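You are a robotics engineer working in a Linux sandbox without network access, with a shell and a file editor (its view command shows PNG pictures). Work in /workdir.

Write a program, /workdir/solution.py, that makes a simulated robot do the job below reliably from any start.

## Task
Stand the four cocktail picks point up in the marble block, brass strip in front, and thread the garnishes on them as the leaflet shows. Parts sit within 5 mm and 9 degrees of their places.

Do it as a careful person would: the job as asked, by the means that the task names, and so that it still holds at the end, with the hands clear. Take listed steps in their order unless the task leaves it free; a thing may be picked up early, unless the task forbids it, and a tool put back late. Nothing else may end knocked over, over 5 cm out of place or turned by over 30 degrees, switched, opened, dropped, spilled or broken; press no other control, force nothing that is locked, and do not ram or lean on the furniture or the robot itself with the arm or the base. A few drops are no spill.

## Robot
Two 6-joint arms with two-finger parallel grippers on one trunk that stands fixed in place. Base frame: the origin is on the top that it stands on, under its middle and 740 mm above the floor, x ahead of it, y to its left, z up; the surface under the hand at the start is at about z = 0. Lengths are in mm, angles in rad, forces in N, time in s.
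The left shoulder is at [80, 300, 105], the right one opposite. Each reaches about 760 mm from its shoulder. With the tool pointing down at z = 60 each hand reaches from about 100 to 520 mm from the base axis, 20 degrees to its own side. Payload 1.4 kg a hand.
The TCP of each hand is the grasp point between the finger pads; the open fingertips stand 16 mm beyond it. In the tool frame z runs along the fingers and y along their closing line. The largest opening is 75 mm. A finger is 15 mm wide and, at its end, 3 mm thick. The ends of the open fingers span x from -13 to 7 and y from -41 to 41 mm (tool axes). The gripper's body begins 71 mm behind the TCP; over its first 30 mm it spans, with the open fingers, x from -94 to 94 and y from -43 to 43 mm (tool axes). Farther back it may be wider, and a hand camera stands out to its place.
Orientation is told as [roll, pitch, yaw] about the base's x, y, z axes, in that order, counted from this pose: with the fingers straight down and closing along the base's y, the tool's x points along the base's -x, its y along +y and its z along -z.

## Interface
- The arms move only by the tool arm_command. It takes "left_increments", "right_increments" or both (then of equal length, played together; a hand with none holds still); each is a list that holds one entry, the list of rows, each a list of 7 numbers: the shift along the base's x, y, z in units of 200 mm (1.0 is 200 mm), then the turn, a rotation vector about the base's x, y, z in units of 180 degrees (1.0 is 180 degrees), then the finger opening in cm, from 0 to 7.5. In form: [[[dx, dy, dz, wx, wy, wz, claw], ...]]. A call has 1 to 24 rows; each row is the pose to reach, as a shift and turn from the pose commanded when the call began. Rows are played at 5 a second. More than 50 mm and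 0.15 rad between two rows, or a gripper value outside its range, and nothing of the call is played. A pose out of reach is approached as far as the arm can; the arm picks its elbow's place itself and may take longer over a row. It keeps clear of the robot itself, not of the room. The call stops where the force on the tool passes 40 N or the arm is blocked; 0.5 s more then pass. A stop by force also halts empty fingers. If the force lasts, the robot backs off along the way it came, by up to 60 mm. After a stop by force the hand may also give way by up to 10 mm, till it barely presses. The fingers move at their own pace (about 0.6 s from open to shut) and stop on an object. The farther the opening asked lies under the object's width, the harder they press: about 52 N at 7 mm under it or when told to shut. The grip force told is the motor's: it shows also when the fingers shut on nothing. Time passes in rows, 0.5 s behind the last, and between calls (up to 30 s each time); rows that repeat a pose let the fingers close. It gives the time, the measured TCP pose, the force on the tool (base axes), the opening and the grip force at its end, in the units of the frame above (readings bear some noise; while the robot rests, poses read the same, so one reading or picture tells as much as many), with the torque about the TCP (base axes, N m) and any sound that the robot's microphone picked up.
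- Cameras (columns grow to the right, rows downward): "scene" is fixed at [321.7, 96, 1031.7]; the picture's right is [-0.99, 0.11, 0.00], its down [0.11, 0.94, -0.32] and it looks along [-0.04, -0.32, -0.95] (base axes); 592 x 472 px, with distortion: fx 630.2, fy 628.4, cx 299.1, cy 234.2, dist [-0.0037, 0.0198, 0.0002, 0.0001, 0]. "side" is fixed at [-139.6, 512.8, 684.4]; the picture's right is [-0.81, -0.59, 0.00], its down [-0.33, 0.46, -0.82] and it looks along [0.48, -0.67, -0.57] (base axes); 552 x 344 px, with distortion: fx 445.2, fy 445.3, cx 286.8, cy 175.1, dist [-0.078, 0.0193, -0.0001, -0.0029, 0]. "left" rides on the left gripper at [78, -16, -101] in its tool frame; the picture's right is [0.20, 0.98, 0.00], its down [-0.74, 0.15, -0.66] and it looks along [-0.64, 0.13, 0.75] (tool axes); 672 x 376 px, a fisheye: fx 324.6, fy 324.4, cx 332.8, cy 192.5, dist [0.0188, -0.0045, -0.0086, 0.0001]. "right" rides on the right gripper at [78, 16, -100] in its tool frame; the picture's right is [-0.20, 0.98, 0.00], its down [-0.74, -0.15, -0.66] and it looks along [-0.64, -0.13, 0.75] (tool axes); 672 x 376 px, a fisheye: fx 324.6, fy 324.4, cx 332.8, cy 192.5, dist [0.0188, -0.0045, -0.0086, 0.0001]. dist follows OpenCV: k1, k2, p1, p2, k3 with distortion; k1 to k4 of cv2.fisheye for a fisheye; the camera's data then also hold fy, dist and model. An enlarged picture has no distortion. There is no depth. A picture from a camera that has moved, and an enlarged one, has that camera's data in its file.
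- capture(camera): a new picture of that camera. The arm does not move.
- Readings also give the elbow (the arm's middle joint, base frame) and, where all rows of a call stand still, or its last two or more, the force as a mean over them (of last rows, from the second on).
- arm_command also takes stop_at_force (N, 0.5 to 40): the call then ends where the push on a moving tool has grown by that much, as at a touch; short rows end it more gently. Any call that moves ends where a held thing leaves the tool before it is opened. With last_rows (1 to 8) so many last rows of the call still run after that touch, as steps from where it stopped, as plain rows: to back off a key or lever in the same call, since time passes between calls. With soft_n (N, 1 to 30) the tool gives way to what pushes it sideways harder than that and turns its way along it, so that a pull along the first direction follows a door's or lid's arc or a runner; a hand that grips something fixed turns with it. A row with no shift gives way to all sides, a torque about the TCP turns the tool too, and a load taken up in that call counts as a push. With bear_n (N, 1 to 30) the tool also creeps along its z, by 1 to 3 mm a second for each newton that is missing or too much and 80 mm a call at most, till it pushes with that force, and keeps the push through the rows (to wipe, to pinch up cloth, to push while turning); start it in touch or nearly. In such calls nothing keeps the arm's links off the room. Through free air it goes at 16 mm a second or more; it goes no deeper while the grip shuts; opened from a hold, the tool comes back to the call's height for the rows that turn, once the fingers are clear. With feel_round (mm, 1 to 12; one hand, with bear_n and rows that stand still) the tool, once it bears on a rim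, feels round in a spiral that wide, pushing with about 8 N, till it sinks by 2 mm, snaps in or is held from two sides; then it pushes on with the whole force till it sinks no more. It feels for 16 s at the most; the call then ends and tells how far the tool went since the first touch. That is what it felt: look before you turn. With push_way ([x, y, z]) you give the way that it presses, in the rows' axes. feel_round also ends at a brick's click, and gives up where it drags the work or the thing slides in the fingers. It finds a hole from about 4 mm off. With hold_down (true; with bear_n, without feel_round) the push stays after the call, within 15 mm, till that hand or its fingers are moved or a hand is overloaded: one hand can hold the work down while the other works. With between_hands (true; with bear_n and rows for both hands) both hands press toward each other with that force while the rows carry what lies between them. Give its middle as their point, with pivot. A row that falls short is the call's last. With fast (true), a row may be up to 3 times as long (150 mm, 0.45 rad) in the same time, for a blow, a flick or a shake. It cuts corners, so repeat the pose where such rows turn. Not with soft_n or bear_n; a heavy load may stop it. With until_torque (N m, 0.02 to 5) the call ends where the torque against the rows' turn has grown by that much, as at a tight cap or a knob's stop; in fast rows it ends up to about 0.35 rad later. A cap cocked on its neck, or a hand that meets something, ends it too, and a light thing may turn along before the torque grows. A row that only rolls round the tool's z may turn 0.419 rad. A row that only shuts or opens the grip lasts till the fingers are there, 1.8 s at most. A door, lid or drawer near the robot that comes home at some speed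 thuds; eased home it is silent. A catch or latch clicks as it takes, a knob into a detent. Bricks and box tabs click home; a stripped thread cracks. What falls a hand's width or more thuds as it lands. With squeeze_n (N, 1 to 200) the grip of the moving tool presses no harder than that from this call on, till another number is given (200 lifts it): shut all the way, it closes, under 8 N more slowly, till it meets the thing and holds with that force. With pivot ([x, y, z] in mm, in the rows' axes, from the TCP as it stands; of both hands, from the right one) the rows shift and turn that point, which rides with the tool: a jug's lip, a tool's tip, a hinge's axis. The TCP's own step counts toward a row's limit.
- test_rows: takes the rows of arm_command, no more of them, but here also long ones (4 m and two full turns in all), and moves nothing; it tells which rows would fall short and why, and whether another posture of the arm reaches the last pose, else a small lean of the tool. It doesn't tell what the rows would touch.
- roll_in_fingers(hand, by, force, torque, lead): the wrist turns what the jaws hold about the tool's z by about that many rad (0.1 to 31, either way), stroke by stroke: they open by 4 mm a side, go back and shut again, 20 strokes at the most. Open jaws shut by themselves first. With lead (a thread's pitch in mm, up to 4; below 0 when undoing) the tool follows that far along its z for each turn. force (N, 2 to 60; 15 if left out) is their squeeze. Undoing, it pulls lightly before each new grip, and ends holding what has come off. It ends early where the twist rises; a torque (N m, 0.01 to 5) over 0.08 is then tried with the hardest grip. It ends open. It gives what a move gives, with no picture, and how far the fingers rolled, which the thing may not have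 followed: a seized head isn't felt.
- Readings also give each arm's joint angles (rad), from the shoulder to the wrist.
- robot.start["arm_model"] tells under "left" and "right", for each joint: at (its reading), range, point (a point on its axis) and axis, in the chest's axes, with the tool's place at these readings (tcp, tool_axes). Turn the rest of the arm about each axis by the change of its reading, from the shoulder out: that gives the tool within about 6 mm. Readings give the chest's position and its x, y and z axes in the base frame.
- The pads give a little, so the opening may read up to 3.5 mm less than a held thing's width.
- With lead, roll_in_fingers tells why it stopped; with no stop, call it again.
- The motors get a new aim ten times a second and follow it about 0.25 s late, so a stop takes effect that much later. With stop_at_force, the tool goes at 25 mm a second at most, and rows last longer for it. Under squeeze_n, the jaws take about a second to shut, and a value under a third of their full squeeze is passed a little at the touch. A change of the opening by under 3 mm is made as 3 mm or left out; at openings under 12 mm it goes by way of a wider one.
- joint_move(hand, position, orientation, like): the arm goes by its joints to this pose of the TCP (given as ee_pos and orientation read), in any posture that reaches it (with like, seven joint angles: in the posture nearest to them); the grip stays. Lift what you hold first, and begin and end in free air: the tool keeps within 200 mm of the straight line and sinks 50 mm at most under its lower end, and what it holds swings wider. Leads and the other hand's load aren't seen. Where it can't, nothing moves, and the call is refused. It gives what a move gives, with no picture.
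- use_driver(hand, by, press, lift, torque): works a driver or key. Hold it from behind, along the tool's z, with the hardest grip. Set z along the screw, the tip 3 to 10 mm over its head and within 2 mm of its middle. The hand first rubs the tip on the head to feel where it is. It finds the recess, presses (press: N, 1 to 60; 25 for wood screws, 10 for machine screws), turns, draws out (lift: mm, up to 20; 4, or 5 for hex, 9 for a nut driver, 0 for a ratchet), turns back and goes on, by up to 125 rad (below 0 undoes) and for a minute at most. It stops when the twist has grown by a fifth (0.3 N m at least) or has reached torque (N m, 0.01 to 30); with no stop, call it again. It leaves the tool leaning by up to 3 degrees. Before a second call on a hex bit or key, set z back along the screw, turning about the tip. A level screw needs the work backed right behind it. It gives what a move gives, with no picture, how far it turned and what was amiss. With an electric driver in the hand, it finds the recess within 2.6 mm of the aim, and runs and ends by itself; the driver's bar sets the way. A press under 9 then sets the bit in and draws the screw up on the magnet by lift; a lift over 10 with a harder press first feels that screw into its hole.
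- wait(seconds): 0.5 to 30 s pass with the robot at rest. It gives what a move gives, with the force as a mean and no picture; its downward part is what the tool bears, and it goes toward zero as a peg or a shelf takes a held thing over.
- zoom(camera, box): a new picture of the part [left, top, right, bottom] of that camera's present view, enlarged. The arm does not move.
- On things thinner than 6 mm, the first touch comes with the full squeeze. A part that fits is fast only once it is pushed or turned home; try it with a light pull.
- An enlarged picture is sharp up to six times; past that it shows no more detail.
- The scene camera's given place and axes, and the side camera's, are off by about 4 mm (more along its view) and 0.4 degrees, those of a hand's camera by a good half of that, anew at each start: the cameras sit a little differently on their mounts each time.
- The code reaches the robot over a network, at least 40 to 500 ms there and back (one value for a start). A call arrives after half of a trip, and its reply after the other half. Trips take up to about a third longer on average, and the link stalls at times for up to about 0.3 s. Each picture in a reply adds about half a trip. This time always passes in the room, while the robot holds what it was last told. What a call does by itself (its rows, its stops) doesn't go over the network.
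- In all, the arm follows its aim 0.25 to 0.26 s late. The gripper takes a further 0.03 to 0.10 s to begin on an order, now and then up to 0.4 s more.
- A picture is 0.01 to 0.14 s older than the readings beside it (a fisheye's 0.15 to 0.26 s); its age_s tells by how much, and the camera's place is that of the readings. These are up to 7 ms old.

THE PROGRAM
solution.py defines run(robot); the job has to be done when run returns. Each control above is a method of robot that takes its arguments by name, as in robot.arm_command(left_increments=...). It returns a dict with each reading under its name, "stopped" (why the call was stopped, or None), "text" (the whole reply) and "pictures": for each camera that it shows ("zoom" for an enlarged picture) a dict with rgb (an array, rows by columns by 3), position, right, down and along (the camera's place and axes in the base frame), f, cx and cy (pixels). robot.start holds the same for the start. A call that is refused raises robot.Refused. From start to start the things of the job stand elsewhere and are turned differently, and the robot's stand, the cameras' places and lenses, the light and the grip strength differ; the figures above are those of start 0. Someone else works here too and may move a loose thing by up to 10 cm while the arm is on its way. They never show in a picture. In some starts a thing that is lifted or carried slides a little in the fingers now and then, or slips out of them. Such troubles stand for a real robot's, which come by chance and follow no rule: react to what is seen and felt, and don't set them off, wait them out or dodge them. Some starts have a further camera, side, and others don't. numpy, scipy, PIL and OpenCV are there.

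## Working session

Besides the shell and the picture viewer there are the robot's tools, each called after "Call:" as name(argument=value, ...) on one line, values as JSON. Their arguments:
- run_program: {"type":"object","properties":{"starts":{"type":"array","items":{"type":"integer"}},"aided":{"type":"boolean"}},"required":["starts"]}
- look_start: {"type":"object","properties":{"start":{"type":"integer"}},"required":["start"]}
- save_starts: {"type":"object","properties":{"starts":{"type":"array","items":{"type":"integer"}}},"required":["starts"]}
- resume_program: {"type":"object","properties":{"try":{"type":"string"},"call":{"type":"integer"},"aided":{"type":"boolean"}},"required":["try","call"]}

Start 0 reads:
clock: 0.0
left_ee_pos: [393.0, 295.3, 114.1]
left_orientation: [-0.005, 0.033, 0.006]
left_force: [-0.2, -0.6, 0.7]
left_moment: [0.02, 0.03, 0.01]
left_opening: 75.1
left_grasp_force: 0.1
left_joint angles: [0.009, 0.442, 0.0, 1.333, 1.4, 1.564, 0.014]
left_elbow: [193.1, 299.0, 344.0]
right_ee_pos: [397.5, -295.8, 119.3]
right_orientation: [0.009, 0.03, 0.018]
right_force: [0.1, 0.0, -0.5]
right_moment: [0.04, 0.0, -0.01]
right_opening: 75.1
right_grasp_force: 0.0
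right_joint angles: [0.009, 0.459, 0.0, 1.286, 1.426, 1.562, -0.009]
right_elbow: [196.9, -298.9, 341.8]
chest position: [0.1, 0.1, 105.1]
chest axes: [[1.0, 0.0, 0.0], [0.0, 1.0, 0.0], [0.0, 0.0, 1.0]]
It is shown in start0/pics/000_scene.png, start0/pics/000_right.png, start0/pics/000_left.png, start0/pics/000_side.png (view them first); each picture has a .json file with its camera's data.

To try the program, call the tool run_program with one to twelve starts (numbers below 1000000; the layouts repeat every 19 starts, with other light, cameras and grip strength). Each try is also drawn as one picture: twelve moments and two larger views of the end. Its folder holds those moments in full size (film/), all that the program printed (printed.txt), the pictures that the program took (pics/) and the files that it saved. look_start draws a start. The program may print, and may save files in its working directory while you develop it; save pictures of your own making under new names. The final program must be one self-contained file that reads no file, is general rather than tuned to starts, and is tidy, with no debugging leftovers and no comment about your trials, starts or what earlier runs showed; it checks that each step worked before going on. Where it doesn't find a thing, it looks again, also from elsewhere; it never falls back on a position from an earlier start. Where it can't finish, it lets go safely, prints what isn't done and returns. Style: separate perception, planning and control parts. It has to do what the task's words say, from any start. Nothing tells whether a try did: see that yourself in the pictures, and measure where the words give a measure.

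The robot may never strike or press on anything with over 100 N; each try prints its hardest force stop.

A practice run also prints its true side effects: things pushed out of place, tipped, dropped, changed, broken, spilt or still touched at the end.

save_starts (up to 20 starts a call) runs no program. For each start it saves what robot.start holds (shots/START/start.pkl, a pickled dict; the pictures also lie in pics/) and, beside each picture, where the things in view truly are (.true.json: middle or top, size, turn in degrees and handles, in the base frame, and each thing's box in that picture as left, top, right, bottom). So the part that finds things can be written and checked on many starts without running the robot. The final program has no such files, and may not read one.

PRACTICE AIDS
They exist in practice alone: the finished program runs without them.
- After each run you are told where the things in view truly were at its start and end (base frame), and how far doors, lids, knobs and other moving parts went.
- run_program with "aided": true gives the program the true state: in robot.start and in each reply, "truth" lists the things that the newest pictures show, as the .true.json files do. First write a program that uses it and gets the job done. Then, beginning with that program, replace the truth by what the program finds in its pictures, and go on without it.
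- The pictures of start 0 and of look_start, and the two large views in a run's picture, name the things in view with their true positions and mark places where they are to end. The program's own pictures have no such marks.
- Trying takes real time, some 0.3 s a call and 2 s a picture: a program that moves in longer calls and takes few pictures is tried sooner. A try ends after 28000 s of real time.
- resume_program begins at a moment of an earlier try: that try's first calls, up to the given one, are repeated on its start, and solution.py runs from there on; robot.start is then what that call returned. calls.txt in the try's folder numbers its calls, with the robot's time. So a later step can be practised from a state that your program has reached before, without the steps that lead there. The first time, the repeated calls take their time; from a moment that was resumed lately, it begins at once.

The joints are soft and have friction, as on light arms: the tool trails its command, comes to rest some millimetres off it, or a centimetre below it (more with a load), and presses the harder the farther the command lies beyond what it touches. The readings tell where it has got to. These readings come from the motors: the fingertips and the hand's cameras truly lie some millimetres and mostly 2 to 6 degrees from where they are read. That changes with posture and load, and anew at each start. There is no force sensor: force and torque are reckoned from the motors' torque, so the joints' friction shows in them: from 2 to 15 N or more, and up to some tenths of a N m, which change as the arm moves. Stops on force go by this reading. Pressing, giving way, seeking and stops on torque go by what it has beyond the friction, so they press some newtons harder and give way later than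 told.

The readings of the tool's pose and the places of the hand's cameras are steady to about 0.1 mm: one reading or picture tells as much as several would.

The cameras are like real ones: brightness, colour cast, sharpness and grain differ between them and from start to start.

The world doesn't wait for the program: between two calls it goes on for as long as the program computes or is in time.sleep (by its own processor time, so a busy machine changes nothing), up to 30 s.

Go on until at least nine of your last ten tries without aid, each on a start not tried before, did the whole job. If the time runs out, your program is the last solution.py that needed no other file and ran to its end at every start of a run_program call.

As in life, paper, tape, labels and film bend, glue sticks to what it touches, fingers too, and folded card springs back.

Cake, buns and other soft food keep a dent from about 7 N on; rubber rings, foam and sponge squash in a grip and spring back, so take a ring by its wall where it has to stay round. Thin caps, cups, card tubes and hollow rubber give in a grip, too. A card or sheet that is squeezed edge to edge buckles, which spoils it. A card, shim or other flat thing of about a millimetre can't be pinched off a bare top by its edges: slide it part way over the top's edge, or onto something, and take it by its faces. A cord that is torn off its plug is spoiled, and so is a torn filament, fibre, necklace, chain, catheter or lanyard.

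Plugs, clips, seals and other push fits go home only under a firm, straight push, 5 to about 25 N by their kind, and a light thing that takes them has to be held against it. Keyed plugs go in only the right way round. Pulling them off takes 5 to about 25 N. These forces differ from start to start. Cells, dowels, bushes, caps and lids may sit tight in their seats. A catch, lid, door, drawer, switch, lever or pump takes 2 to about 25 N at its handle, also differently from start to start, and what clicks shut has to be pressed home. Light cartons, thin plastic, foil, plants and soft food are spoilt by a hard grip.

```bash
cd /workdir && ls -laR . | head -50 && cat start0/pics/*.json && nproc && python3 -c "import cv2, scipy, numpy; print(cv2.__version__, scipy.__version__, numpy.__version__)"
```

```text
.:
total 16
drwxr-xr-x  4 agent agent 4096 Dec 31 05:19 .
drwxr-xr-x 22 root  root  4096 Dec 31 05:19 ..
drwxr-xr-x  2 agent agent 4096 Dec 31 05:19 pics
drwxr-xr-x  3 agent agent 4096 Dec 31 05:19 start0

./pics:
total 8
drwxr-xr-x 2 agent agent 4096 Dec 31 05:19 .
drwxr-xr-x 4 agent agent 4096 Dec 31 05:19 ..

./start0:
total 12
drwxr-xr-x 3 agent agent 4096 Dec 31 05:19 .
drwxr-xr-x 4 agent agent 4096 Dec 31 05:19 ..
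drwxr-xr-x 2 agent agent 4096 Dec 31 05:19 pics

./start0/pics:
total 1376
drwxr-xr-x 2 agent agent   4096 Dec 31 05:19 .
drwxr-xr-x 3 agent agent   4096 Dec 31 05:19 ..
-rw-r--r-- 1 agent agent    272 Jan  1  1970 000_left.json
-rw-r--r-- 1 agent agent 342590 Jan  1  1970 000_left.png
-rw-r--r-- 1 agent agent    272 Jan  1  1970 000_right.json
-rw-r--r-- 1 agent agent 322404 Jan  1  1970 000_right.png
-rw-r--r-- 1 agent agent    272 Jan  1  1970 000_scene.json
-rw-r--r-- 1 agent agent 389132 Jan  1  1970 000_scene.png
-rw-r--r-- 1 agent agent    274 Jan  1  1970 000_side.json
-rw-r--r-- 1 agent agent 322457 Jan  1  1970 000_side.png
{"position": [318.6, 278.8, 216.9], "right": [-0.2072, 0.9783, 0.0009], "down": [0.7594, 0.1602, 0.6305], "along": [0.6168, 0.1314, -0.7761], "f": 324.6, "cx": 332.8, "cy": 192.5, "fy": 324.4, "dist": [0.0188, -0.0045, -0.0086, 0.0001], "model": "fisheye", "age_s": 0.233}{"position": [322.1, -281.9, 223.2], "right": [0.1865, 0.9825, 0.0026], "down": [0.7601, -0.146, 0.6332], "along": [0.6225, -0.1161, -0.774], "f": 324.6, "cx": 332.8, "cy": 192.5, "fy": 324.4, "dist": [0.0188, -0.0045, -0.0086, 0.0001], "model": "fisheye", "age_s": 0.226}{"position": [321.7, 96.0, 1031.7], "right": [-0.9938, 0.1115, 0.0], "down": [0.1055, 0.9402, -0.3239], "along": [-0.0361, -0.3219, -0.9461], "f": 630.2, "cx": 299.1, "cy": 234.2, "fy": 628.4, "dist": [-0.0037, 0.0198, 0.0002, 0.0001, 0], "model": "radial", "age_s": 0.03}{"position": [-139.6, 512.8, 684.4], "right": [-0.809, -0.5878, 0.0], "down": [-0.3325, 0.4577, -0.8246], "along": [0.4847, -0.6671, -0.5657], "f": 445.2, "cx": 286.8, "cy": 175.1, "fy": 445.3, "dist": [-0.078, 0.0193, -0.0001, -0.0029, 0], "model": "radial", "age_s": 0.04}2
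4.12.0 1.16.1 2.3.5
```

View /workdir/start0/pics/000_scene.png

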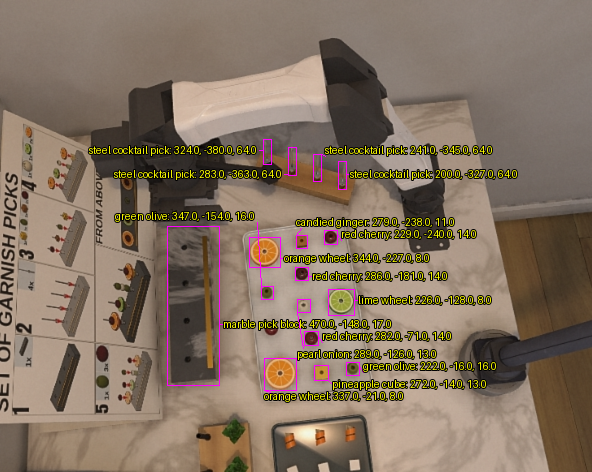

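View /workdir/start0/pics/000_right.png

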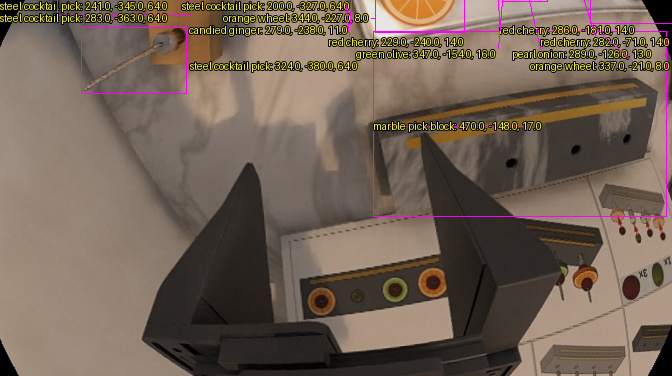

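View /workdir/start0/pics/000_left.png

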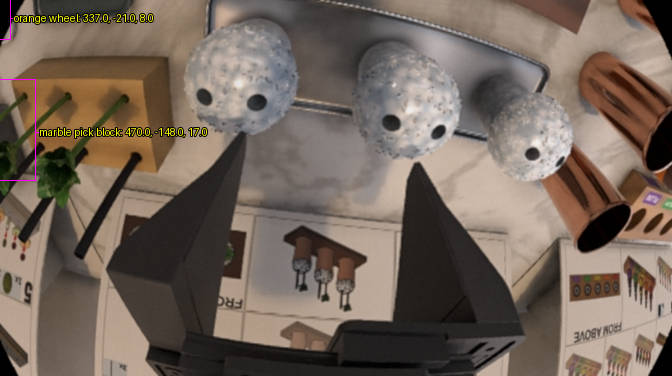

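View /workdir/start0/pics/000_side.png

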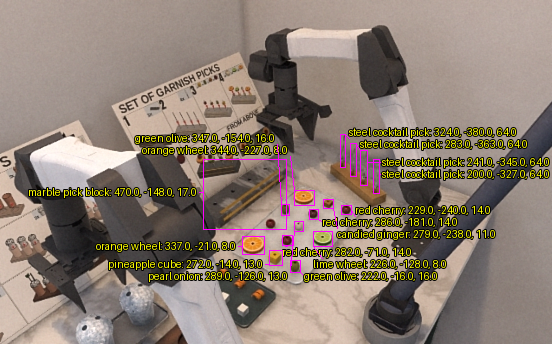

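Call:
save_starts(starts=[0,1,2,3,4,5,6,7,8,9,10,11,12,13,14,15,16,17,18,19])

```text
shots/0: start.pkl, pics/000_scene.true.json, pics/000_right.true.json, pics/000_left.true.json, pics/000_side.true.json
shots/1: start.pkl, pics/000_scene.true.json, pics/000_right.true.json, pics/000_left.true.json, pics/000_side.true.json
shots/2: start.pkl, pics/000_scene.true.json, pics/000_right.true.json, pics/000_left.true.json, pics/000_side.true.json
shots/3: start.pkl, pics/000_scene.true.json, pics/000_right.true.json, pics/000_left.true.json, pics/000_side.true.json
shots/4: start.pkl, pics/000_scene.true.json, pics/000_right.true.json, pics/000_left.true.json, pics/000_side.true.json
shots/5: start.pkl, pics/000_scene.true.json, pics/000_right.true.json, pics/000_left.true.json, pics/000_side.true.json
shots/6: start.pkl, pics/000_scene.true.json, pics/000_right.true.json, pics/000_left.true.json, pics/000_side.true.json
shots/7: start.pkl, pics/000_scene.true.json, pics/000_right.true.json, pics/000_left.true.json, pics/000_side.true.json
shots/8: start.pkl, pics/000_scene.true.json, pics/000_right.true.json, pics/000_left.true.json, pics/000_side.true.json
shots/9: start.pkl, pics/000_scene.true.json, pics/000_right.true.json, pics/000_left.true.json, pics/000_side.true.json
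shots/10: start.pkl, pics/000_scene.true.json, pics/000_right.true.json, pics/000_left.true.json, pics/000_side.true.json
shots/11: start.pkl, pics/000_scene.true.json, pics/000_right.true.json, pics/000_left.true.json, pics/000_side.true.json
shots/12: start.pkl, pics/000_scene.true.json, pics/000_right.true.json, pics/000_left.true.json, pics/000_side.true.json
shots/13: start.pkl, pics/000_scene.true.json, pics/000_right.true.json, pics/000_left.true.json, pics/000_side.true.json
shots/14: start.pkl, pics/000_scene.true.json, pics/000_right.true.json, pics/000_left.true.json, pics/000_side.true.json
shots/15: start.pkl, pics/000_scene.true.json, pics/000_right.true.json, pics/000_left.true.json, pics/000_side.true.json
shots/16: start.pkl, pics/000_scene.true.json, pics/000_right.true.json, pics/000_left.true.json, pics/000_side.true.json
shots/17: start.pkl, pics/000_scene.true.json, pics/000_right.true.json, pics/000_left.true.json, pics/000_side.true.json
shots/18: start.pkl, pics/000_scene.true.json, pics/000_right.true.json, pics/000_left.true.json, pics/000_side.true.json
shots/19: start.pkl, pics/000_scene.true.json, pics/000_right.true.json, pics/000_left.true.json, pics/000_side.true.json
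```

```bash
cd /workdir && ls shots/0 shots/0/pics && cat shots/0/pics/000_scene.true.json && python3 -c "
import pickle
d=pickle.load(open('shots/0/start.pkl','rb'))
for k,v in d.items():
    if k=='pictures':
        for c,p in v.items():
            print(c,{a:(b if a!='rgb' else b.shape) for a,b in p.items()})
    else: print(k,repr(v))
"; ls shots/*/pics/*side.png
```

```text
shots/0:
pics
start.pkl

shots/0/pics:
000_left.json
000_left.png
000_left.true.json
000_right.json
000_right.png
000_right.true.json
000_scene.json
000_scene.png
000_scene.true.json
000_side.json
000_side.png
000_side.true.json
{"time_s": 0.0, "things": [{"name": "marble pick block", "centre": [470.0, -148.0, 17.0], "size": [255.0, 70.0, 34.0], "yaw": -91.0, "tilt": 0, "foot_top_z": [0.0, 34.0], "box": [167, 226, 219, 385]}, {"name": "steel cocktail pick", "centre": [200.0, -327.0, 64.0], "size": [14.0, 14.0, 118.0], "yaw": -113.0, "tilt": 0, "foot_top_z": [5.0, 123.0], "box": [338, 161, 346, 189]}, {"name": "red cherry", "centre": [286.0, -181.0, 14.0], "size": [23.0, 23.0, 19.0], "yaw": -88.0, "tilt": 0, "foot_top_z": [4.0, 23.0], "box": [295, 267, 308, 280]}, {"name": "orange wheel", "centre": [344.0, -227.0, 8.0], "size": [50.0, 50.0, 8.0], "yaw": -88.0, "tilt": 0, "foot_top_z": [4.0, 12.0], "box": [249, 237, 280, 267]}, {"name": "red cherry", "centre": [282.0, -71.0, 14.0], "size": [23.0, 23.0, 19.0], "yaw": -88.0, "tilt": 0, "foot_top_z": [4.0, 23.0], "box": [304, 331, 318, 345]}, {"name": "steel cocktail pick", "centre": [241.0, -345.0, 64.0], "size": [14.0, 14.0, 118.0], "yaw": -113.0, "tilt": 0, "foot_top_z": [5.0, 123.0], "box": [313, 154, 321, 181]}, {"name": "candied ginger", "centre": [279.0, -238.0, 11.0], "size": [18.0, 18.0, 13.0], "yaw": -88.0, "tilt": 0, "foot_top_z": [4.0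, 17.0], "box": [296, 235, 307, 248]}, {"name": "lime wheel", "centre": [226.0, -128.0, 8.0], "size": [42.0, 42.0, 8.0], "yaw": -88.0, "tilt": 0, "foot_top_z": [4.0, 12.0], "box": [328, 289, 354, 315]}, {"name": "red cherry", "centre": [229.0, -240.0, 14.0], "size": [23.0, 23.0, 19.0], "yaw": -88.0, "tilt": 0, "foot_top_z": [4.0, 23.0], "box": [324, 230, 337, 244]}, {"name": "steel cocktail pick", "centre": [283.0, -363.0, 64.0], "size": [14.0, 14.0, 118.0], "yaw": -113.0, "tilt": 0, "foot_top_z": [5.0, 123.0], "box": [288, 147, 296, 175]}, {"name": "green olive", "centre": [222.0, -16.0, 16.0], "size": [20.0, 20.0, 24.0], "yaw": -88.0, "tilt": 0, "foot_top_z": [4.0, 28.0], "box": [346, 362, 359, 375]}, {"name": "pearl onion", "centre": [289.0, -126.0, 13.0], "size": [21.0, 21.0, 17.0], "yaw": -88.0, "tilt": 0, "foot_top_z": [4.0, 21.0], "box": [297, 299, 310, 312]}, {"name": "green olive", "centre": [347.0, -154.0, 16.0], "size": [20.0, 20.0, 24.0], "yaw": -88.0, "tilt": 0, "foot_top_z": [4.0, 28.0], "box": [261, 286, 273, 299]}, {"name": "steel cocktail pick", "centre": [324.0, -380.0, 64.0], "size": [14.0, 14.0, 118.0], "yaw": -113.0, "tilt": 0, "foot_top_z": [5.0, 123.0], "box": [263, 139, 271, 164]}, {"name": "pineapple cube", "centre": [272.0, -14.0, 13.0], "size": [20.0, 20.0, 18.0], "yaw": -88.0, "tilt": 0, "foot_top_z": [4.0, 22.0], "box": [314, 365, 328, 380]}, {"name": "orange wheel", "centre": [337.0, -21.0, 8.0], "size": [50.0, 50.0, 8.0], "yaw": -88.0, "tilt": 0, "foot_top_z": [4.0, 12.0], "box": [264, 358, 296, 390]}]}stopped None
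text 'clock: 0.0\nleft_ee_pos: [393.0, 295.3, 114.1]\nleft_orientation: [-0.005, 0.033, 0.006]\nleft_force: [-0.2, -0.6, 0.7]\nleft_moment: [0.02, 0.03, 0.01]\nleft_opening: 75.1\nleft_grasp_force: 0.1\nleft_joint angles: [0.009, 0.442, 0.0, 1.333, 1.4, 1.564, 0.014]\nleft_elbow: [193.1, 299.0, 344.0]\nright_ee_pos: [397.5, -295.8, 119.3]\nright_orientation: [0.009, 0.03, 0.018]\nright_force: [0.1, 0.0, -0.5]\nright_moment: [0.04, 0.0, -0.01]\nright_opening: 75.1\nright_grasp_force: 0.0\nright_joint angles: [0.009, 0.459, 0.0, 1.286, 1.426, 1.562, -0.009]\nright_elbow: [196.9, -298.9, 341.8]\nchest position: [0.1, 0.1, 105.1]\nchest axes: [[1.0, 0.0, 0.0], [0.0, 1.0, 0.0], [0.0, 0.0, 1.0]]'
clock 0.0
left_ee_pos [393.0, 295.3, 114.1]
left_orientation [-0.005, 0.033, 0.006]
left_force [-0.2, -0.6, 0.7]
left_moment [0.02, 0.03, 0.01]
left_opening 75.1
left_grasp_force 0.1
left_joint angles [0.009, 0.442, 0.0, 1.333, 1.4, 1.564, 0.014]
left_elbow [193.1, 299.0, 344.0]
right_ee_pos [397.5, -295.8, 119.3]
right_orientation [0.009, 0.03, 0.018]
right_force [0.1, 0.0, -0.5]
right_moment [0.04, 0.0, -0.01]
right_opening 75.1
right_grasp_force 0.0
right_joint angles [0.009, 0.459, 0.0, 1.286, 1.426, 1.562, -0.009]
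right_elbow [196.9, -298.9, 341.8]
chest position [0.1, 0.1, 105.1]
chest axes [[1.0, 0.0, 0.0], [0.0, 1.0, 0.0], [0.0, 0.0, 1.0]]
scene {'position': array([ 321.7,   96. , 1031.7]), 'right': array([-0.9938,  0.1115,  0.    ]), 'down': array([ 0.1055,  0.9402, -0.3239]), 'along': array([-0.0361, -0.3219, -0.9461]), 'f': 630.2, 'cx': 299.1, 'cy': 234.2, 'fy': 628.4, 'dist': array([-0.0037,  0.0198,  0.0002,  0.0001,  0.    ]), 'model': 'radial', 'age_s': 0.03, 'rgb': (472, 592, 3)}
right {'position': array([ 322.1, -281.9,  223.2]), 'right': array([0.1865, 0.9825, 0.0026]), 'down': array([ 0.7601, -0.146 ,  0.6332]), 'along': array([ 0.6225, -0.1161, -0.774 ]), 'f': 324.6, 'cx': 332.8, 'cy': 192.5, 'fy': 324.4, 'dist': array([ 0.0188, -0.0045, -0.0086,  0.0001]), 'model': 'fisheye', 'age_s': 0.226, 'rgb': (376, 672, 3)}
left {'position': array([318.6, 278.8, 216.9]), 'right': array([-2.072e-01,  9.783e-01,  9.000e-04]), 'down': array([0.7594, 0.1602, 0.6305]), 'along': array([ 0.6168,  0.1314, -0.7761]), 'f': 324.6, 'cx': 332.8, 'cy': 192.5, 'fy': 324.4, 'dist': array([ 0.0188, -0.0045, -0.0086,  0.0001]), 'model': 'fisheye', 'age_s': 0.233, 'rgb': (376, 672, 3)}
side {'position': array([-139.6,  512.8,  684.4]), 'right': array([-0.809 , -0.5878,  0.    ]), 'down': array([-0.3325,  0.4577, -0.8246]), 'along': array([ 0.4847, -0.6671, -0.5657]), 'f': 445.2, 'cx': 286.8, 'cy': 175.1, 'fy': 445.3, 'dist': array([-0.078 ,  0.0193, -0.0001, -0.0029,  0.    ]), 'model': 'radial', 'age_s': 0.04, 'rgb': (344, 552, 3)}
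arm_model {'left': {'at': [0.00908, 0.44087, 0.0, 1.33413, 1.39975, 1.56469, 0.01344], 'range': [[-2.58309, 3.01942], [-1.53589, 2.05949], [0.0, 0.0], [0.03491, 3.05433], [-1.53589, 1.53589], [0.03491, 3.10669], [-2.05949, 2.05949]], 'point': [[60.0, 300.0, -40.9], [80.0, 299.8, 0.0], [80.0, 299.8, 0.0], [192.7, 298.8, 238.8], [444.7, 296.5, 247.8], [481.8, 296.2, 172.6], [441.1, 296.3, 138.6]], 'axis': [[0.0, 0.0, -1.0], [0.009, 1.0, 0.0], [0.0, 0.0, 0.0], [0.009, 1.0, 0.0], [0.009, 1.0, 0.0], [0.9994, -0.009, -0.0331], [0.0332, 0.0059, 0.9994]], 'slides': [False, False, False, False, False, False, False], 'tcp': [392.8, 295.4, 9.1], 'tool_axes': [[-0.9994, -0.0044, 0.0332], [-0.0046, 1.0, -0.0057], [-0.0332, -0.0059, -0.9994]]}, 'right': {'at': [0.0089, 0.45902, 0.0, 1.28666, 1.42541, 1.56207, -0.00803], 'range': [[-2.58309, 3.01942], [-1.53589, 2.05949], [0.0, 0.0], [0.03491, 3.05433], [-1.53589, 1.53589], [0.03491, 3.10669], [-2.05949, 2.05949]], 'point': [[60.0, -300.0, -40.9], [80.0, -299.8, 0.0], [80.0, -299.8, 0.0], [197.0, -298.8, 236.7], [448.7, -296.5, 253.2], [486.0, -296.2, 178.0], [445.4, -296.2, 143.9]], 'axis': [[0.0, 0.0, 1.0], [-0.0089, 1.0, 0.0], [0.0, 0.0, 0.0], [-0.0089, 1.0, 0.0], [-0.0089, 1.0, 0.0], [-0.9995, -0.0089, 0.0296], [-0.0296, 0.0085, -0.9995]], 'slides': [False, False, False, False, False, False, False], 'tcp': [397.6, -295.9, 14.3], 'tool_axes': [[-0.9994, -0.0169, 0.0295], [-0.0166, 0.9998, 0.009], [-0.0296, 0.0085, -0.9995]]}}
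shots/0/pics/000_side.png
shots/1/pics/000_side.png
shots/10/pics/000_side.png
shots/11/pics/000_side.png
shots/12/pics/000_side.png
shots/13/pics/000_side.png
shots/14/pics/000_side.png
shots/15/pics/000_side.png
shots/16/pics/000_side.png
shots/17/pics/000_side.png
shots/18/pics/000_side.png
shots/19/pics/000_side.png
shots/2/pics/000_side.png
shots/3/pics/000_side.png
shots/4/pics/000_side.png
shots/5/pics/000_side.png
shots/6/pics/000_side.png
shots/7/pics/000_side.png
shots/8/pics/000_side.png
shots/9/pics/000_side.png
```

```bash
cd /workdir && mkdir -p v && python3 -c "
import cv2, numpy as np
for cam in ['scene','side']:
  for g in range(0,20,6):
    ims=[cv2.imread(f'shots/{i}/pics/000_{cam}.png') for i in range(g,min(g+6,20))]
    print([im.shape for im in ims])
    H=max(i.shape[0] for i in ims); W=max(i.shape[1] for i in ims)
    out=np.zeros((2*H,3*W,3),np.uint8)
    for k,im in enumerate(ims):
        cv2.putText(im,str(g+k),(5,25),0,0.9,(0,255,0),2)
        out[k//3*H:k//3*H+im.shape[0],k%3*W:k%3*W+im.shape[1]]=im
    cv2.imwrite(f'v/{cam}_{g}.png',out)
"
python3 -c "
import json
for s in range(20):
    T={}
    for c in ['scene','side','left','right']:
        for t in json.load(open(f'/workdir/shots/{s}/pics/000_{c}.true.json'))['things']:
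            T[(t['name'],tuple(t['centre']))]=t
    print('start',s)
    for k in sorted(T): t=T[k]; print('   ',t['name'],t['centre'],t['size'],t['yaw'],t['tilt'])
" > v/truth.txt; head -80 v/truth.txt; grep -E 'start|block' v/truth.txt
```

```text
[(472, 592, 3), (472, 592, 3), (472, 592, 3), (472, 592, 3), (472, 592, 3), (472, 592, 3)]
[(472, 592, 3), (472, 592, 3), (472, 592, 3), (472, 592, 3), (472, 592, 3), (472, 592, 3)]
[(472, 592, 3), (472, 592, 3), (472, 592, 3), (472, 592, 3), (472, 592, 3), (472, 592, 3)]
[(472, 592, 3), (472, 592, 3)]
[(344, 552, 3), (344, 552, 3), (344, 552, 3), (344, 552, 3), (344, 552, 3), (344, 552, 3)]
[(344, 552, 3), (344, 552, 3), (344, 552, 3), (344, 552, 3), (344, 552, 3), (344, 552, 3)]
[(344, 552, 3), (344, 552, 3), (344, 552, 3), (344, 552, 3), (344, 552, 3), (344, 552, 3)]
[(344, 552, 3), (344, 552, 3)]
start 0
    candied ginger [279.0, -238.0, 11.0] [18.0, 18.0, 13.0] -88.0 0
    green olive [222.0, -16.0, 16.0] [20.0, 20.0, 24.0] -88.0 0
    green olive [347.0, -154.0, 16.0] [20.0, 20.0, 24.0] -88.0 0
    lime wheel [226.0, -128.0, 8.0] [42.0, 42.0, 8.0] -88.0 0
    marble pick block [470.0, -148.0, 17.0] [255.0, 70.0, 34.0] -91.0 0
    orange wheel [337.0, -21.0, 8.0] [50.0, 50.0, 8.0] -88.0 0
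    orange wheel [344.0, -227.0, 8.0] [50.0, 50.0, 8.0] -88.0 0
    pearl onion [289.0, -126.0, 13.0] [21.0, 21.0, 17.0] -88.0 0
    pineapple cube [272.0, -14.0, 13.0] [20.0, 20.0, 18.0] -88.0 0
    red cherry [229.0, -240.0, 14.0] [23.0, 23.0, 19.0] -88.0 0
    red cherry [282.0, -71.0, 14.0] [23.0, 23.0, 19.0] -88.0 0
    red cherry [286.0, -181.0, 14.0] [23.0, 23.0, 19.0] -88.0 0
    steel cocktail pick [200.0, -327.0, 64.0] [14.0, 14.0, 118.0] -113.0 0
    steel cocktail pick [241.0, -345.0, 64.0] [14.0, 14.0, 118.0] -113.0 0
    steel cocktail pick [283.0, -363.0, 64.0] [14.0, 14.0, 118.0] -113.0 0
    steel cocktail pick [324.0, -380.0, 64.0] [14.0, 14.0, 118.0] -113.0 0
start 1
    candied ginger [209.0, -176.0, 11.0] [18.0, 18.0, 13.0] -86.0 0
    green olive [143.0, 44.0, 16.0] [20.0, 20.0, 24.0] -86.0 0
    green olive [273.0, -89.0, 16.0] [20.0, 20.0, 24.0] -86.0 0
    lime wheel [151.0, -68.0, 8.0] [42.0, 42.0, 8.0] -86.0 0
    marble pick block [403.0, -61.0, 17.0] [255.0, 70.0, 34.0] -83.0 0
    orange wheel [258.0, 43.0, 8.0] [50.0, 50.0, 8.0] -86.0 0
    orange wheel [273.0, -162.0, 8.0] [50.0, 50.0, 8.0] -86.0 0
    pearl onion [214.0, -63.0, 13.0] [21.0, 21.0, 17.0] -86.0 0
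    pineapple cube [193.0, 48.0, 13.0] [20.0, 20.0, 18.0] -86.0 0
    red cherry [159.0, -179.0, 14.0] [23.0, 23.0, 19.0] -86.0 0
    red cherry [205.0, -9.0, 14.0] [23.0, 23.0, 19.0] -86.0 0
    red cherry [213.0, -118.0, 14.0] [23.0, 23.0, 19.0] -86.0 0
    steel cocktail pick [243.0, -268.0, 64.0] [14.0, 14.0, 118.0] -101.0 0
    steel cocktail pick [287.0, -276.0, 64.0] [14.0, 14.0, 118.0] -101.0 0
    steel cocktail pick [331.0, -285.0, 64.0] [14.0, 14.0, 118.0] -101.0 0
    steel cocktail pick [375.0, -293.0, 64.0] [14.0, 14.0, 118.0] -101.0 0
start 2
    candied ginger [266.0, -232.0, 11.0] [18.0, 18.0, 13.0] -86.0 0
    green olive [199.0, -12.0, 16.0] [20.0, 20.0, 24.0] -86.0 0
    green olive [329.0, -144.0, 16.0] [20.0, 20.0, 24.0] -86.0 0
    lime wheel [207.0, -124.0, 8.0] [42.0, 42.0, 8.0] -86.0 0
    marble pick block [452.0, -173.0, 17.0] [255.0, 70.0, 34.0] -85.0 0
    orange wheel [314.0, -12.0, 8.0] [50.0, 50.0, 8.0] -86.0 0
    orange wheel [330.0, -218.0, 8.0] [50.0, 50.0, 8.0] -86.0 0
    pearl onion [270.0, -119.0, 13.0] [21.0, 21.0, 17.0] -86.0 0
    pineapple cube [249.0, -8.0, 13.0] [20.0, 20.0, 18.0] -86.0 0
    red cherry [216.0, -236.0, 14.0] [23.0, 23.0, 19.0] -86.0 0
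    red cherry [261.0, -65.0, 14.0] [23.0, 23.0, 19.0] -86.0 0
    red cherry [270.0, -174.0, 14.0] [23.0, 23.0, 19.0] -86.0 0
    steel cocktail pick [277.0, -367.0, 64.0] [14.0, 14.0, 118.0] -91.0 0
    steel cocktail pick [322.0, -368.0, 64.0] [14.0, 14.0, 118.0] -91.0 0
    steel cocktail pick [367.0, -369.0, 64.0] [14.0, 14.0, 118.0] -91.0 0
    steel cocktail pick [412.0, -370.0, 64.0] [14.0, 14.0, 118.0] -91.0 0
start 3
    candied ginger [255.0, -246.0, 11.0] [18.0, 18.0, 13.0] -91.0 0
    green olive [209.0, -21.0, 16.0] [20.0, 20.0, 24.0] -91.0 0
    green olive [326.0, -165.0, 16.0] [20.0, 20.0, 24.0] -91.0 0
    lime wheel [207.0, -133.0, 8.0] [42.0, 42.0, 8.0] -91.0 0
    marble pick block [452.0, -165.0, 17.0] [255.0, 70.0, 34.0] -90.0 0
    orange wheel [320.0, -238.0, 8.0] [50.0, 50.0, 8.0] -91.0 0
    orange wheel [324.0, -32.0, 8.0] [50.0, 50.0, 8.0] -91.0 0
    pearl onion [270.0, -134.0, 13.0] [21.0, 21.0, 17.0] -91.0 0
    pineapple cube [259.0, -22.0, 13.0] [20.0, 20.0, 18.0] -91.0 0
    red cherry [205.0, -245.0, 14.0] [23.0, 23.0, 19.0] -91.0 0
    red cherry [264.0, -189.0, 14.0] [23.0, 23.0, 19.0] -91.0 0
    red cherry [266.0, -79.0, 14.0] [23.0, 23.0, 19.0] -91.0 0
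    steel cocktail pick [217.0, -393.0, 64.0] [14.0, 14.0, 118.0] -75.0 0
    steel cocktail pick [261.0, -381.0, 64.0] [14.0, 14.0, 118.0] -75.0 0
    steel cocktail pick [304.0, -370.0, 64.0] [14.0, 14.0, 118.0] -75.0 0
    steel cocktail pick [347.0, -358.0, 64.0] [14.0, 14.0, 118.0] -75.0 0
start 4
    candied ginger [253.0, -244.0, 11.0] [18.0, 18.0, 13.0] -80.0 0
    green olive [164.0, -32.0, 16.0] [20.0, 20.0, 24.0] -80.0 0
    green olive [308.0, -150.0, 16.0] [20.0, 20.0, 24.0] -80.0 0
    lime wheel [184.0, -142.0, 8.0] [42.0, 42.0, 8.0] -80.0 0
    marble pick block [459.0, -173.0, 17.0] [255.0, 70.0, 34.0] -94.0 0
    orange wheel [279.0, -20.0, 8.0] [50.0, 50.0, 8.0] -80.0 0
    orange wheel [316.0, -223.0, 8.0] [50.0, 50.0, 8.0] -80.0 0
    pearl onion [246.0, -131.0, 13.0] [21.0, 21.0, 17.0] -80.0 0
    pineapple cube [214.0, -23.0, 13.0] [20.0, 20.0, 18.0] -80.0 0
    red cherry [204.0, -252.0, 14.0] [23.0, 23.0, 19.0] -80.0 0
    red cherry [232.0, -78.0, 14.0] [23.0, 23.0, 19.0] -80.0 0
start 0
    marble pick block [470.0, -148.0, 17.0] [255.0, 70.0, 34.0] -91.0 0
start 1
    marble pick block [403.0, -61.0, 17.0] [255.0, 70.0, 34.0] -83.0 0
start 2
    marble pick block [452.0, -173.0, 17.0] [255.0, 70.0, 34.0] -85.0 0
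start 3
    marble pick block [452.0, -165.0, 17.0] [255.0, 70.0, 34.0] -90.0 0
start 4
    marble pick block [459.0, -173.0, 17.0] [255.0, 70.0, 34.0] -94.0 0
start 5
    marble pick block [460.0, -225.0, 17.0] [255.0, 70.0, 34.0] -89.0 0
start 6
    marble pick block [406.0, -72.0, 17.0] [255.0, 70.0, 34.0] -97.0 0
start 7
    marble pick block [390.0, -59.0, 17.0] [255.0, 70.0, 34.0] -93.0 0
start 8
    marble pick block [403.0, -77.0, 17.0] [255.0, 70.0, 34.0] -88.0 0
start 9
    marble pick block [410.0, -54.0, 17.0] [255.0, 70.0, 34.0] -97.0 0
start 10
    marble pick block [441.0, -162.0, 17.0] [255.0, 70.0, 34.0] -86.0 0
start 11
    marble pick block [450.0, -169.0, 17.0] [255.0, 70.0, 34.0] -94.0 0
start 12
    marble pick block [462.0, -127.0, 17.0] [255.0, 70.0, 34.0] -84.0 0
start 13
    marble pick block [384.0, -96.0, 17.0] [255.0, 70.0, 34.0] -92.0 0
start 14
    marble pick block [467.0, -102.0, 17.0] [255.0, 70.0, 34.0] -91.0 0
start 15
    marble pick block [468.0, -241.0, 17.0] [255.0, 70.0, 34.0] -90.0 0
start 16
    marble pick block [460.0, -154.0, 17.0] [255.0, 70.0, 34.0] -86.0 0
start 17
    marble pick block [437.0, -143.0, 17.0] [255.0, 70.0, 34.0] -87.0 0
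start 18
    marble pick block [450.0, -135.0, 17.0] [255.0, 70.0, 34.0] -98.0 0
start 19
    marble pick block [470.0, -148.0, 17.0] [255.0, 70.0, 34.0] -91.0 0
```

View /workdir/v/scene_0.png

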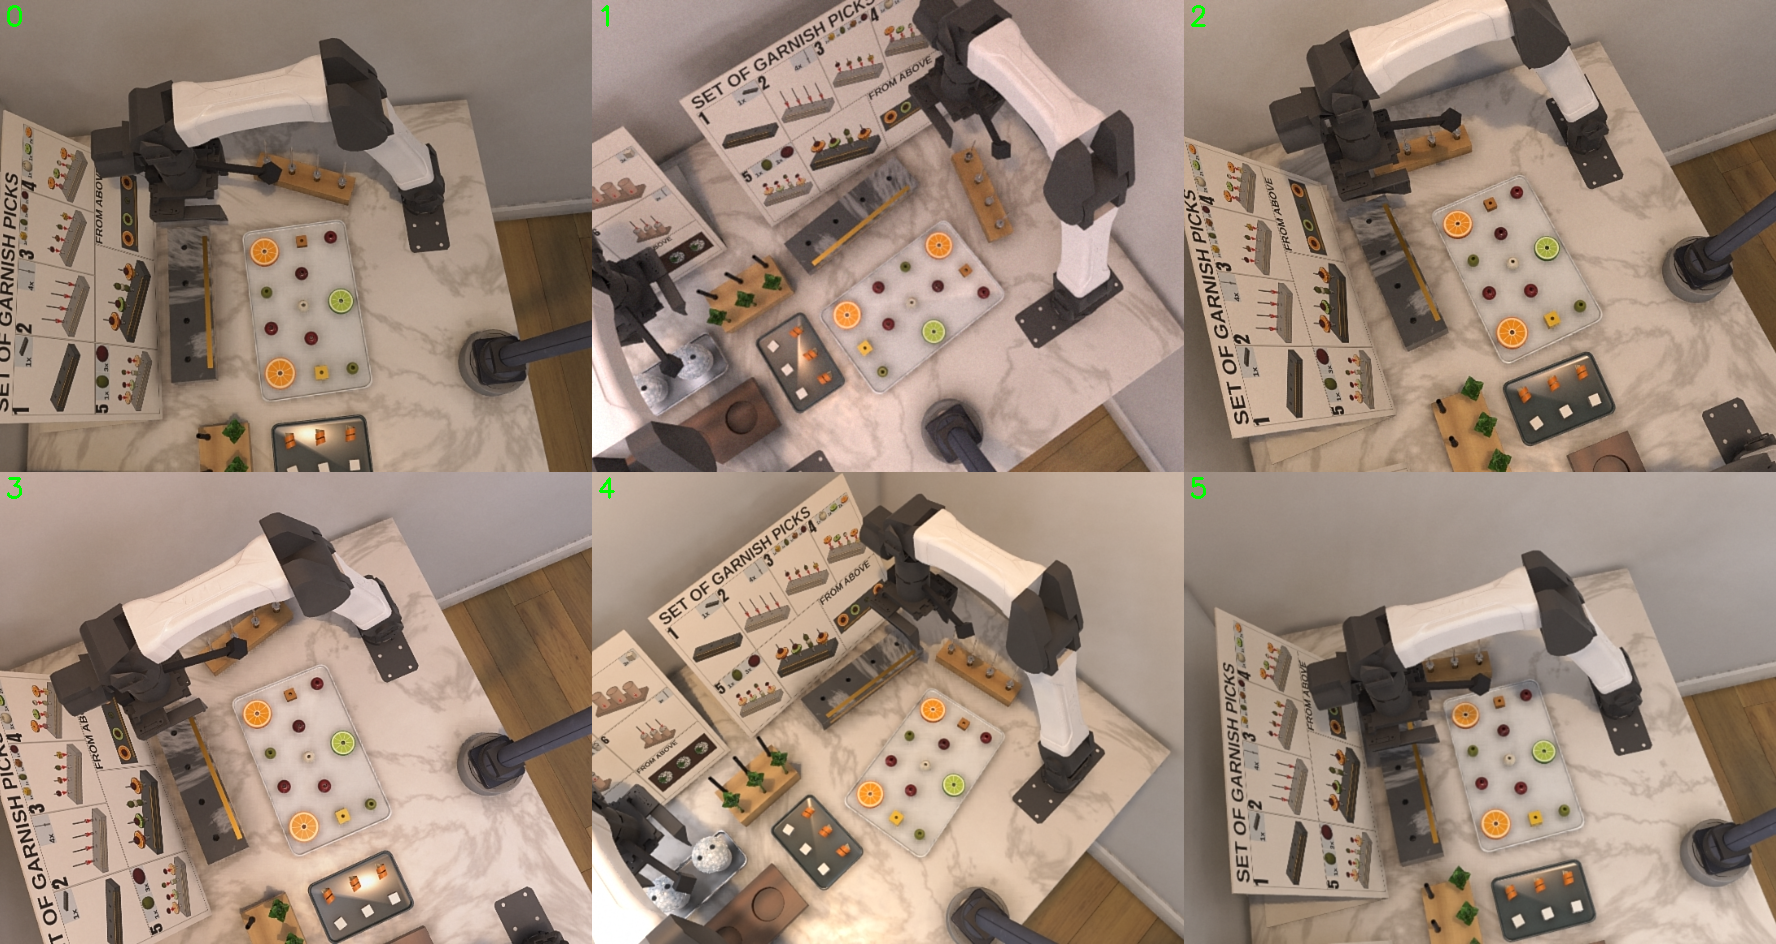

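View /workdir/v/scene_6.png

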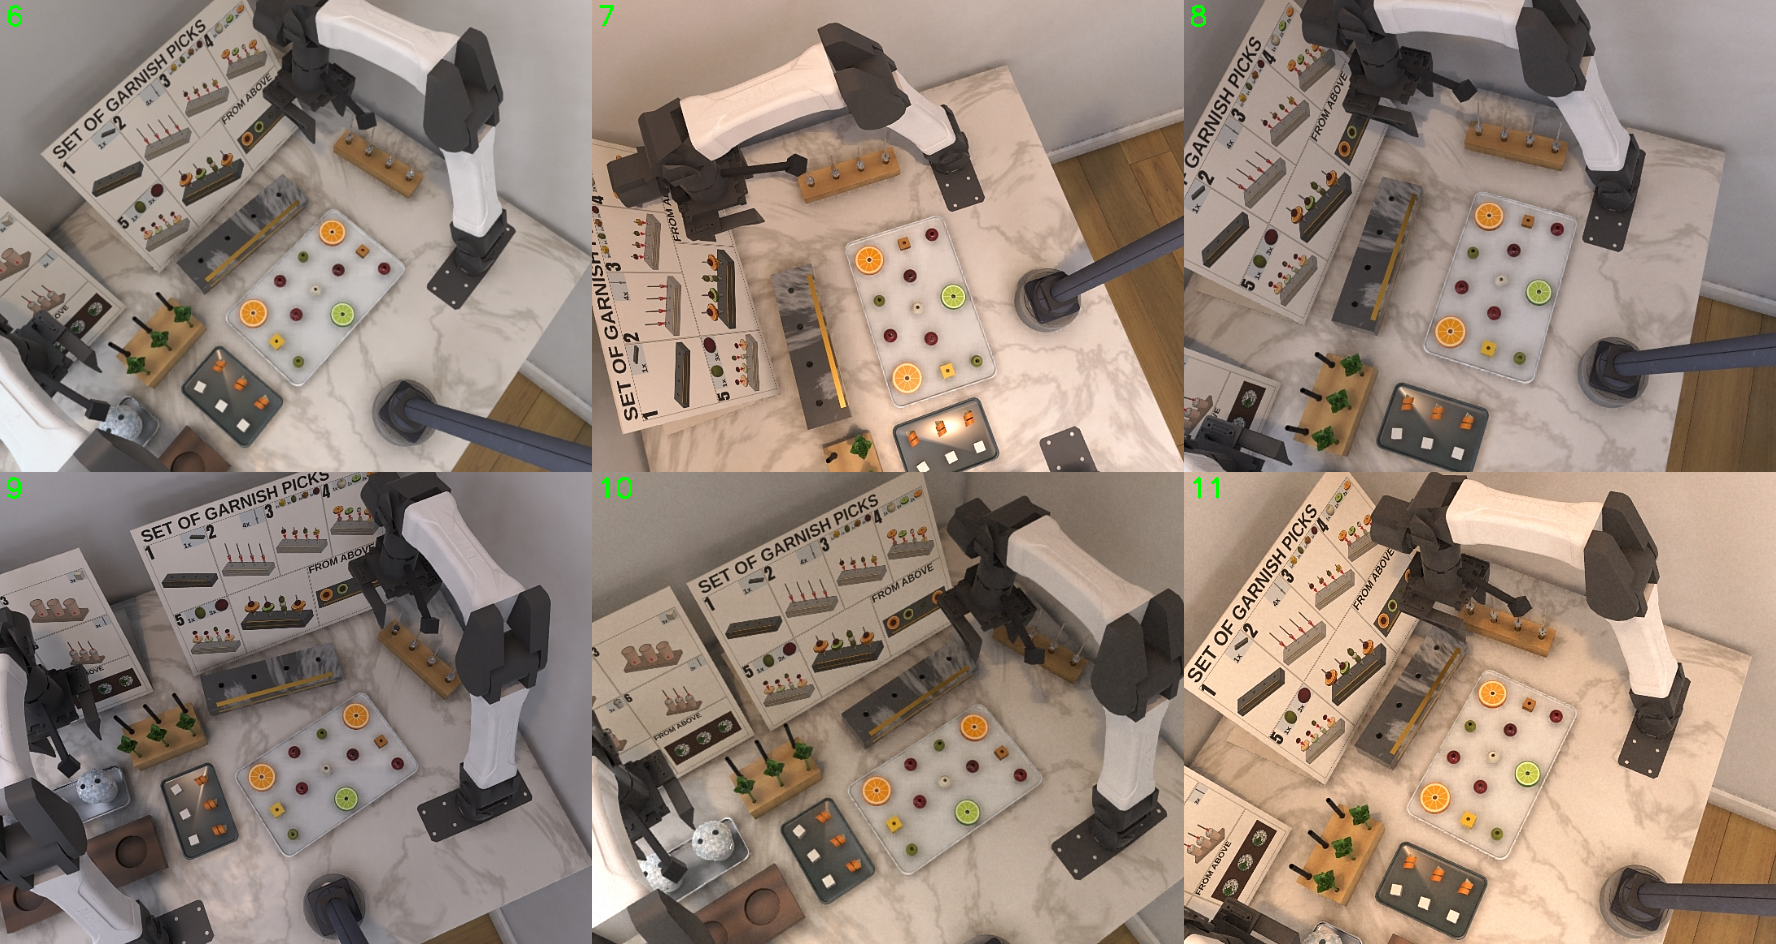

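View /workdir/v/scene_12.png

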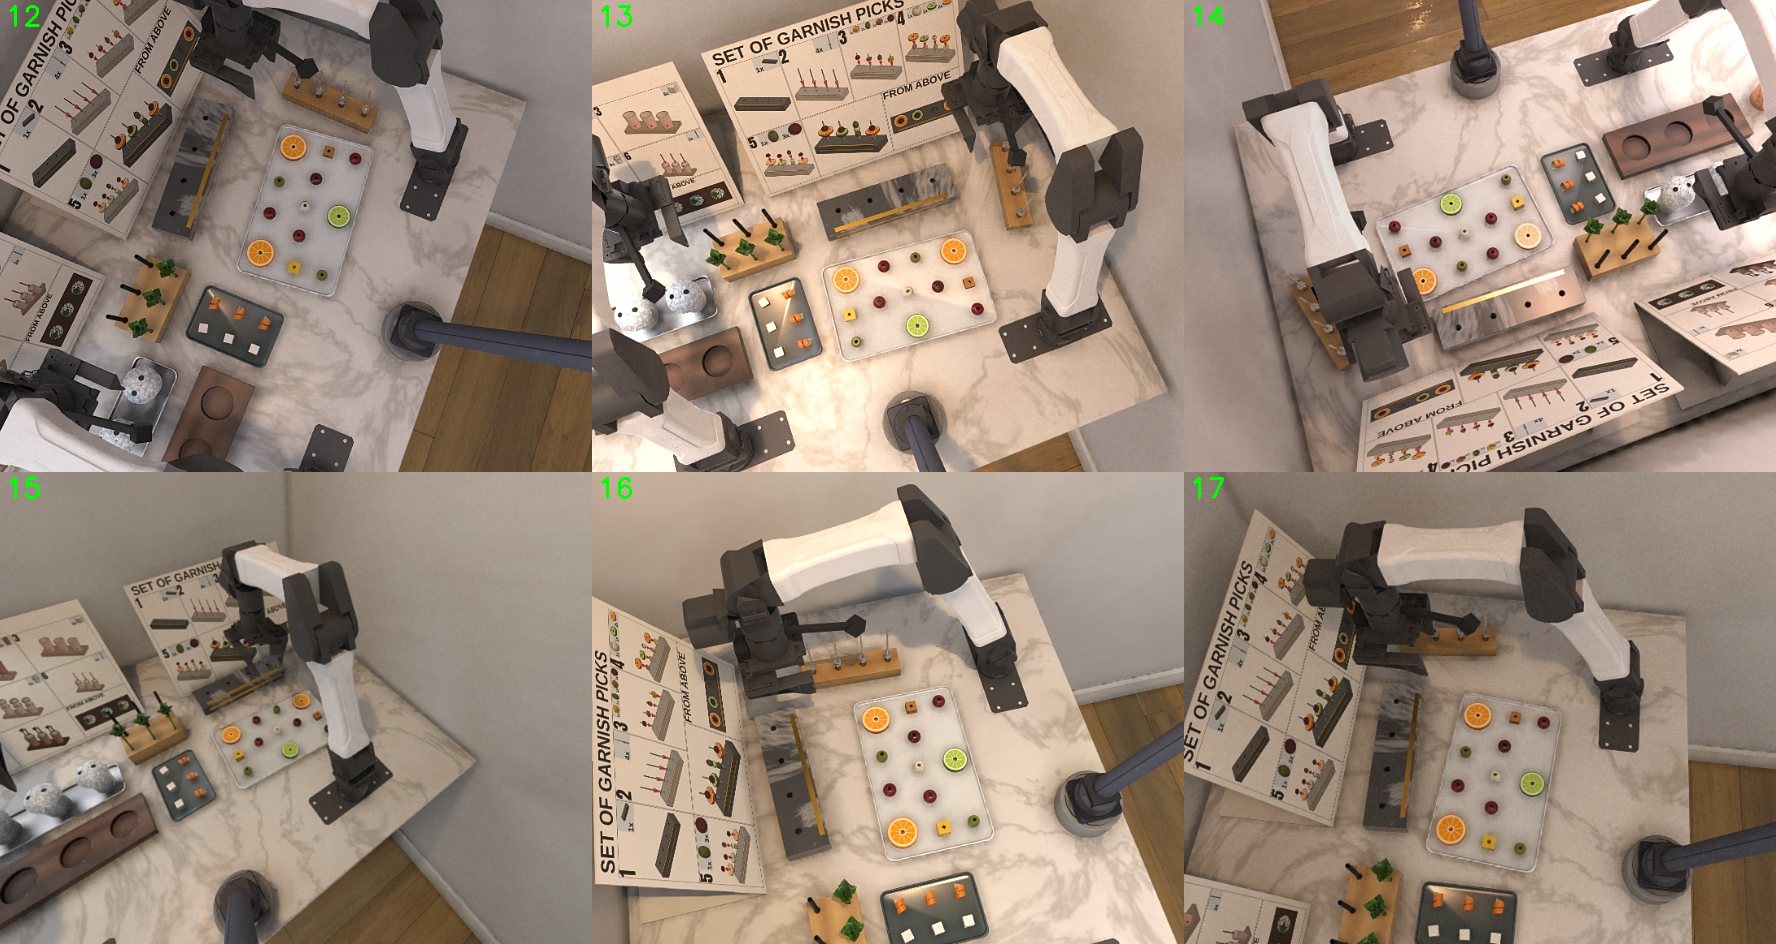

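View /workdir/v/side_0.png

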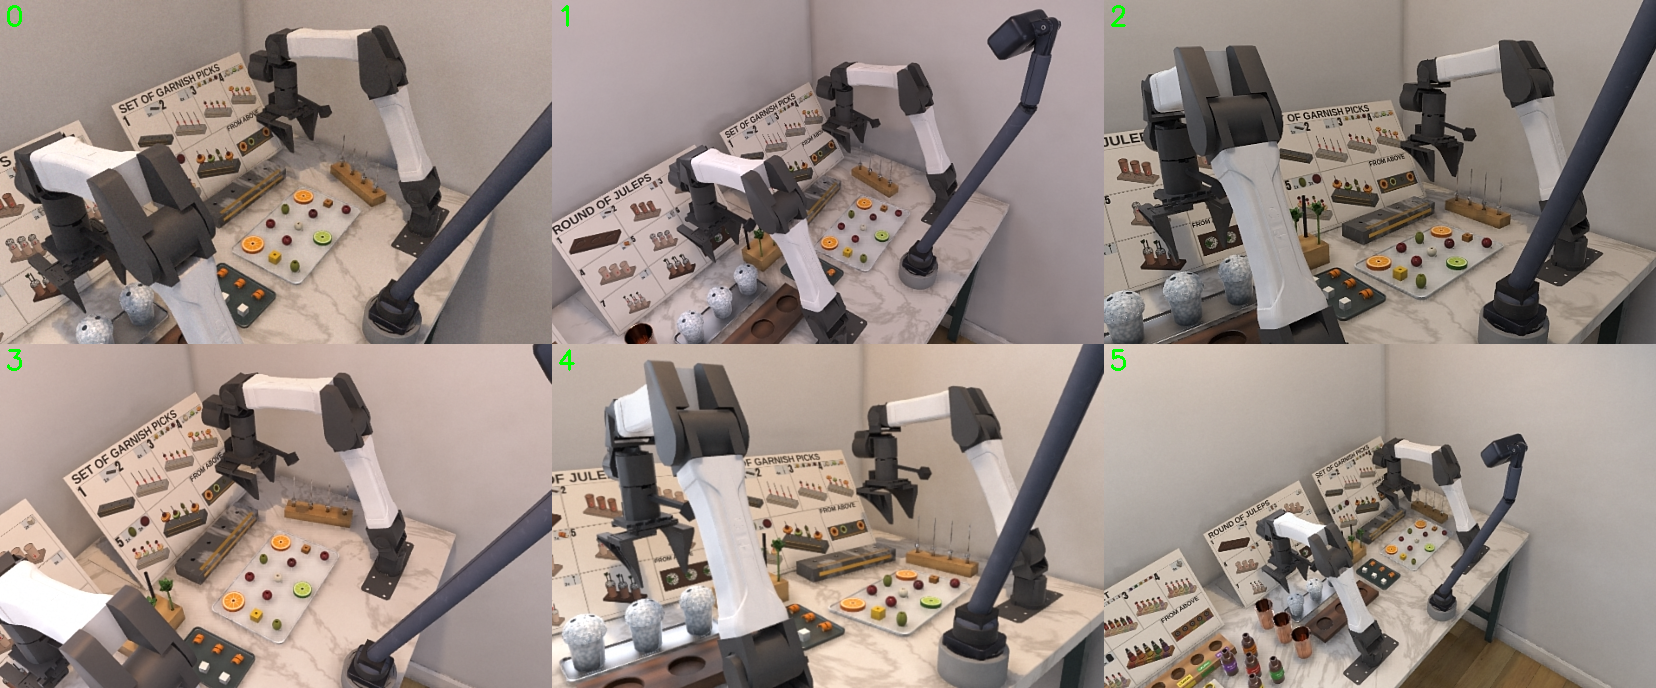

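```bash
cd /workdir && cat > solution.py <<'EOF'
import numpy as np, cv2, pickle
def run(robot):
    def z(cam, box, name):
        r = robot.zoom(camera=cam, box=box)
        p = r['pictures']['zoom']
        print(name, {k:(v if k!='rgb' else v.shape) for k,v in p.items()}, r.get('clock'))
        cv2.imwrite(name+'.png', p['rgb'][:,:,::-1])
        return r
    r=z('scene',[100,0,390,210],'leaf')
    print(r['text']); print(r.keys())
    z('scene',[235,10,315,90],'leaf3')
    z('scene',[300,0,380,80],'leaf4')
    z('scene',[140,115,230,195],'leaf5')
    z('scene',[215,95,305,175],'leaf6')
    z('scene',[170,35,260,115],'leaf2')
    z('scene',[380,130,460,240],'picks')
    z('scene',[215,150,375,250],'block')
    z('scene',[225,220,415,370],'tray')
    z('right',[200,80,470,300],'rz')
    print(robot.start.get('truth'))
    print(dir(robot))
EOF
```

```text
(no output)
```

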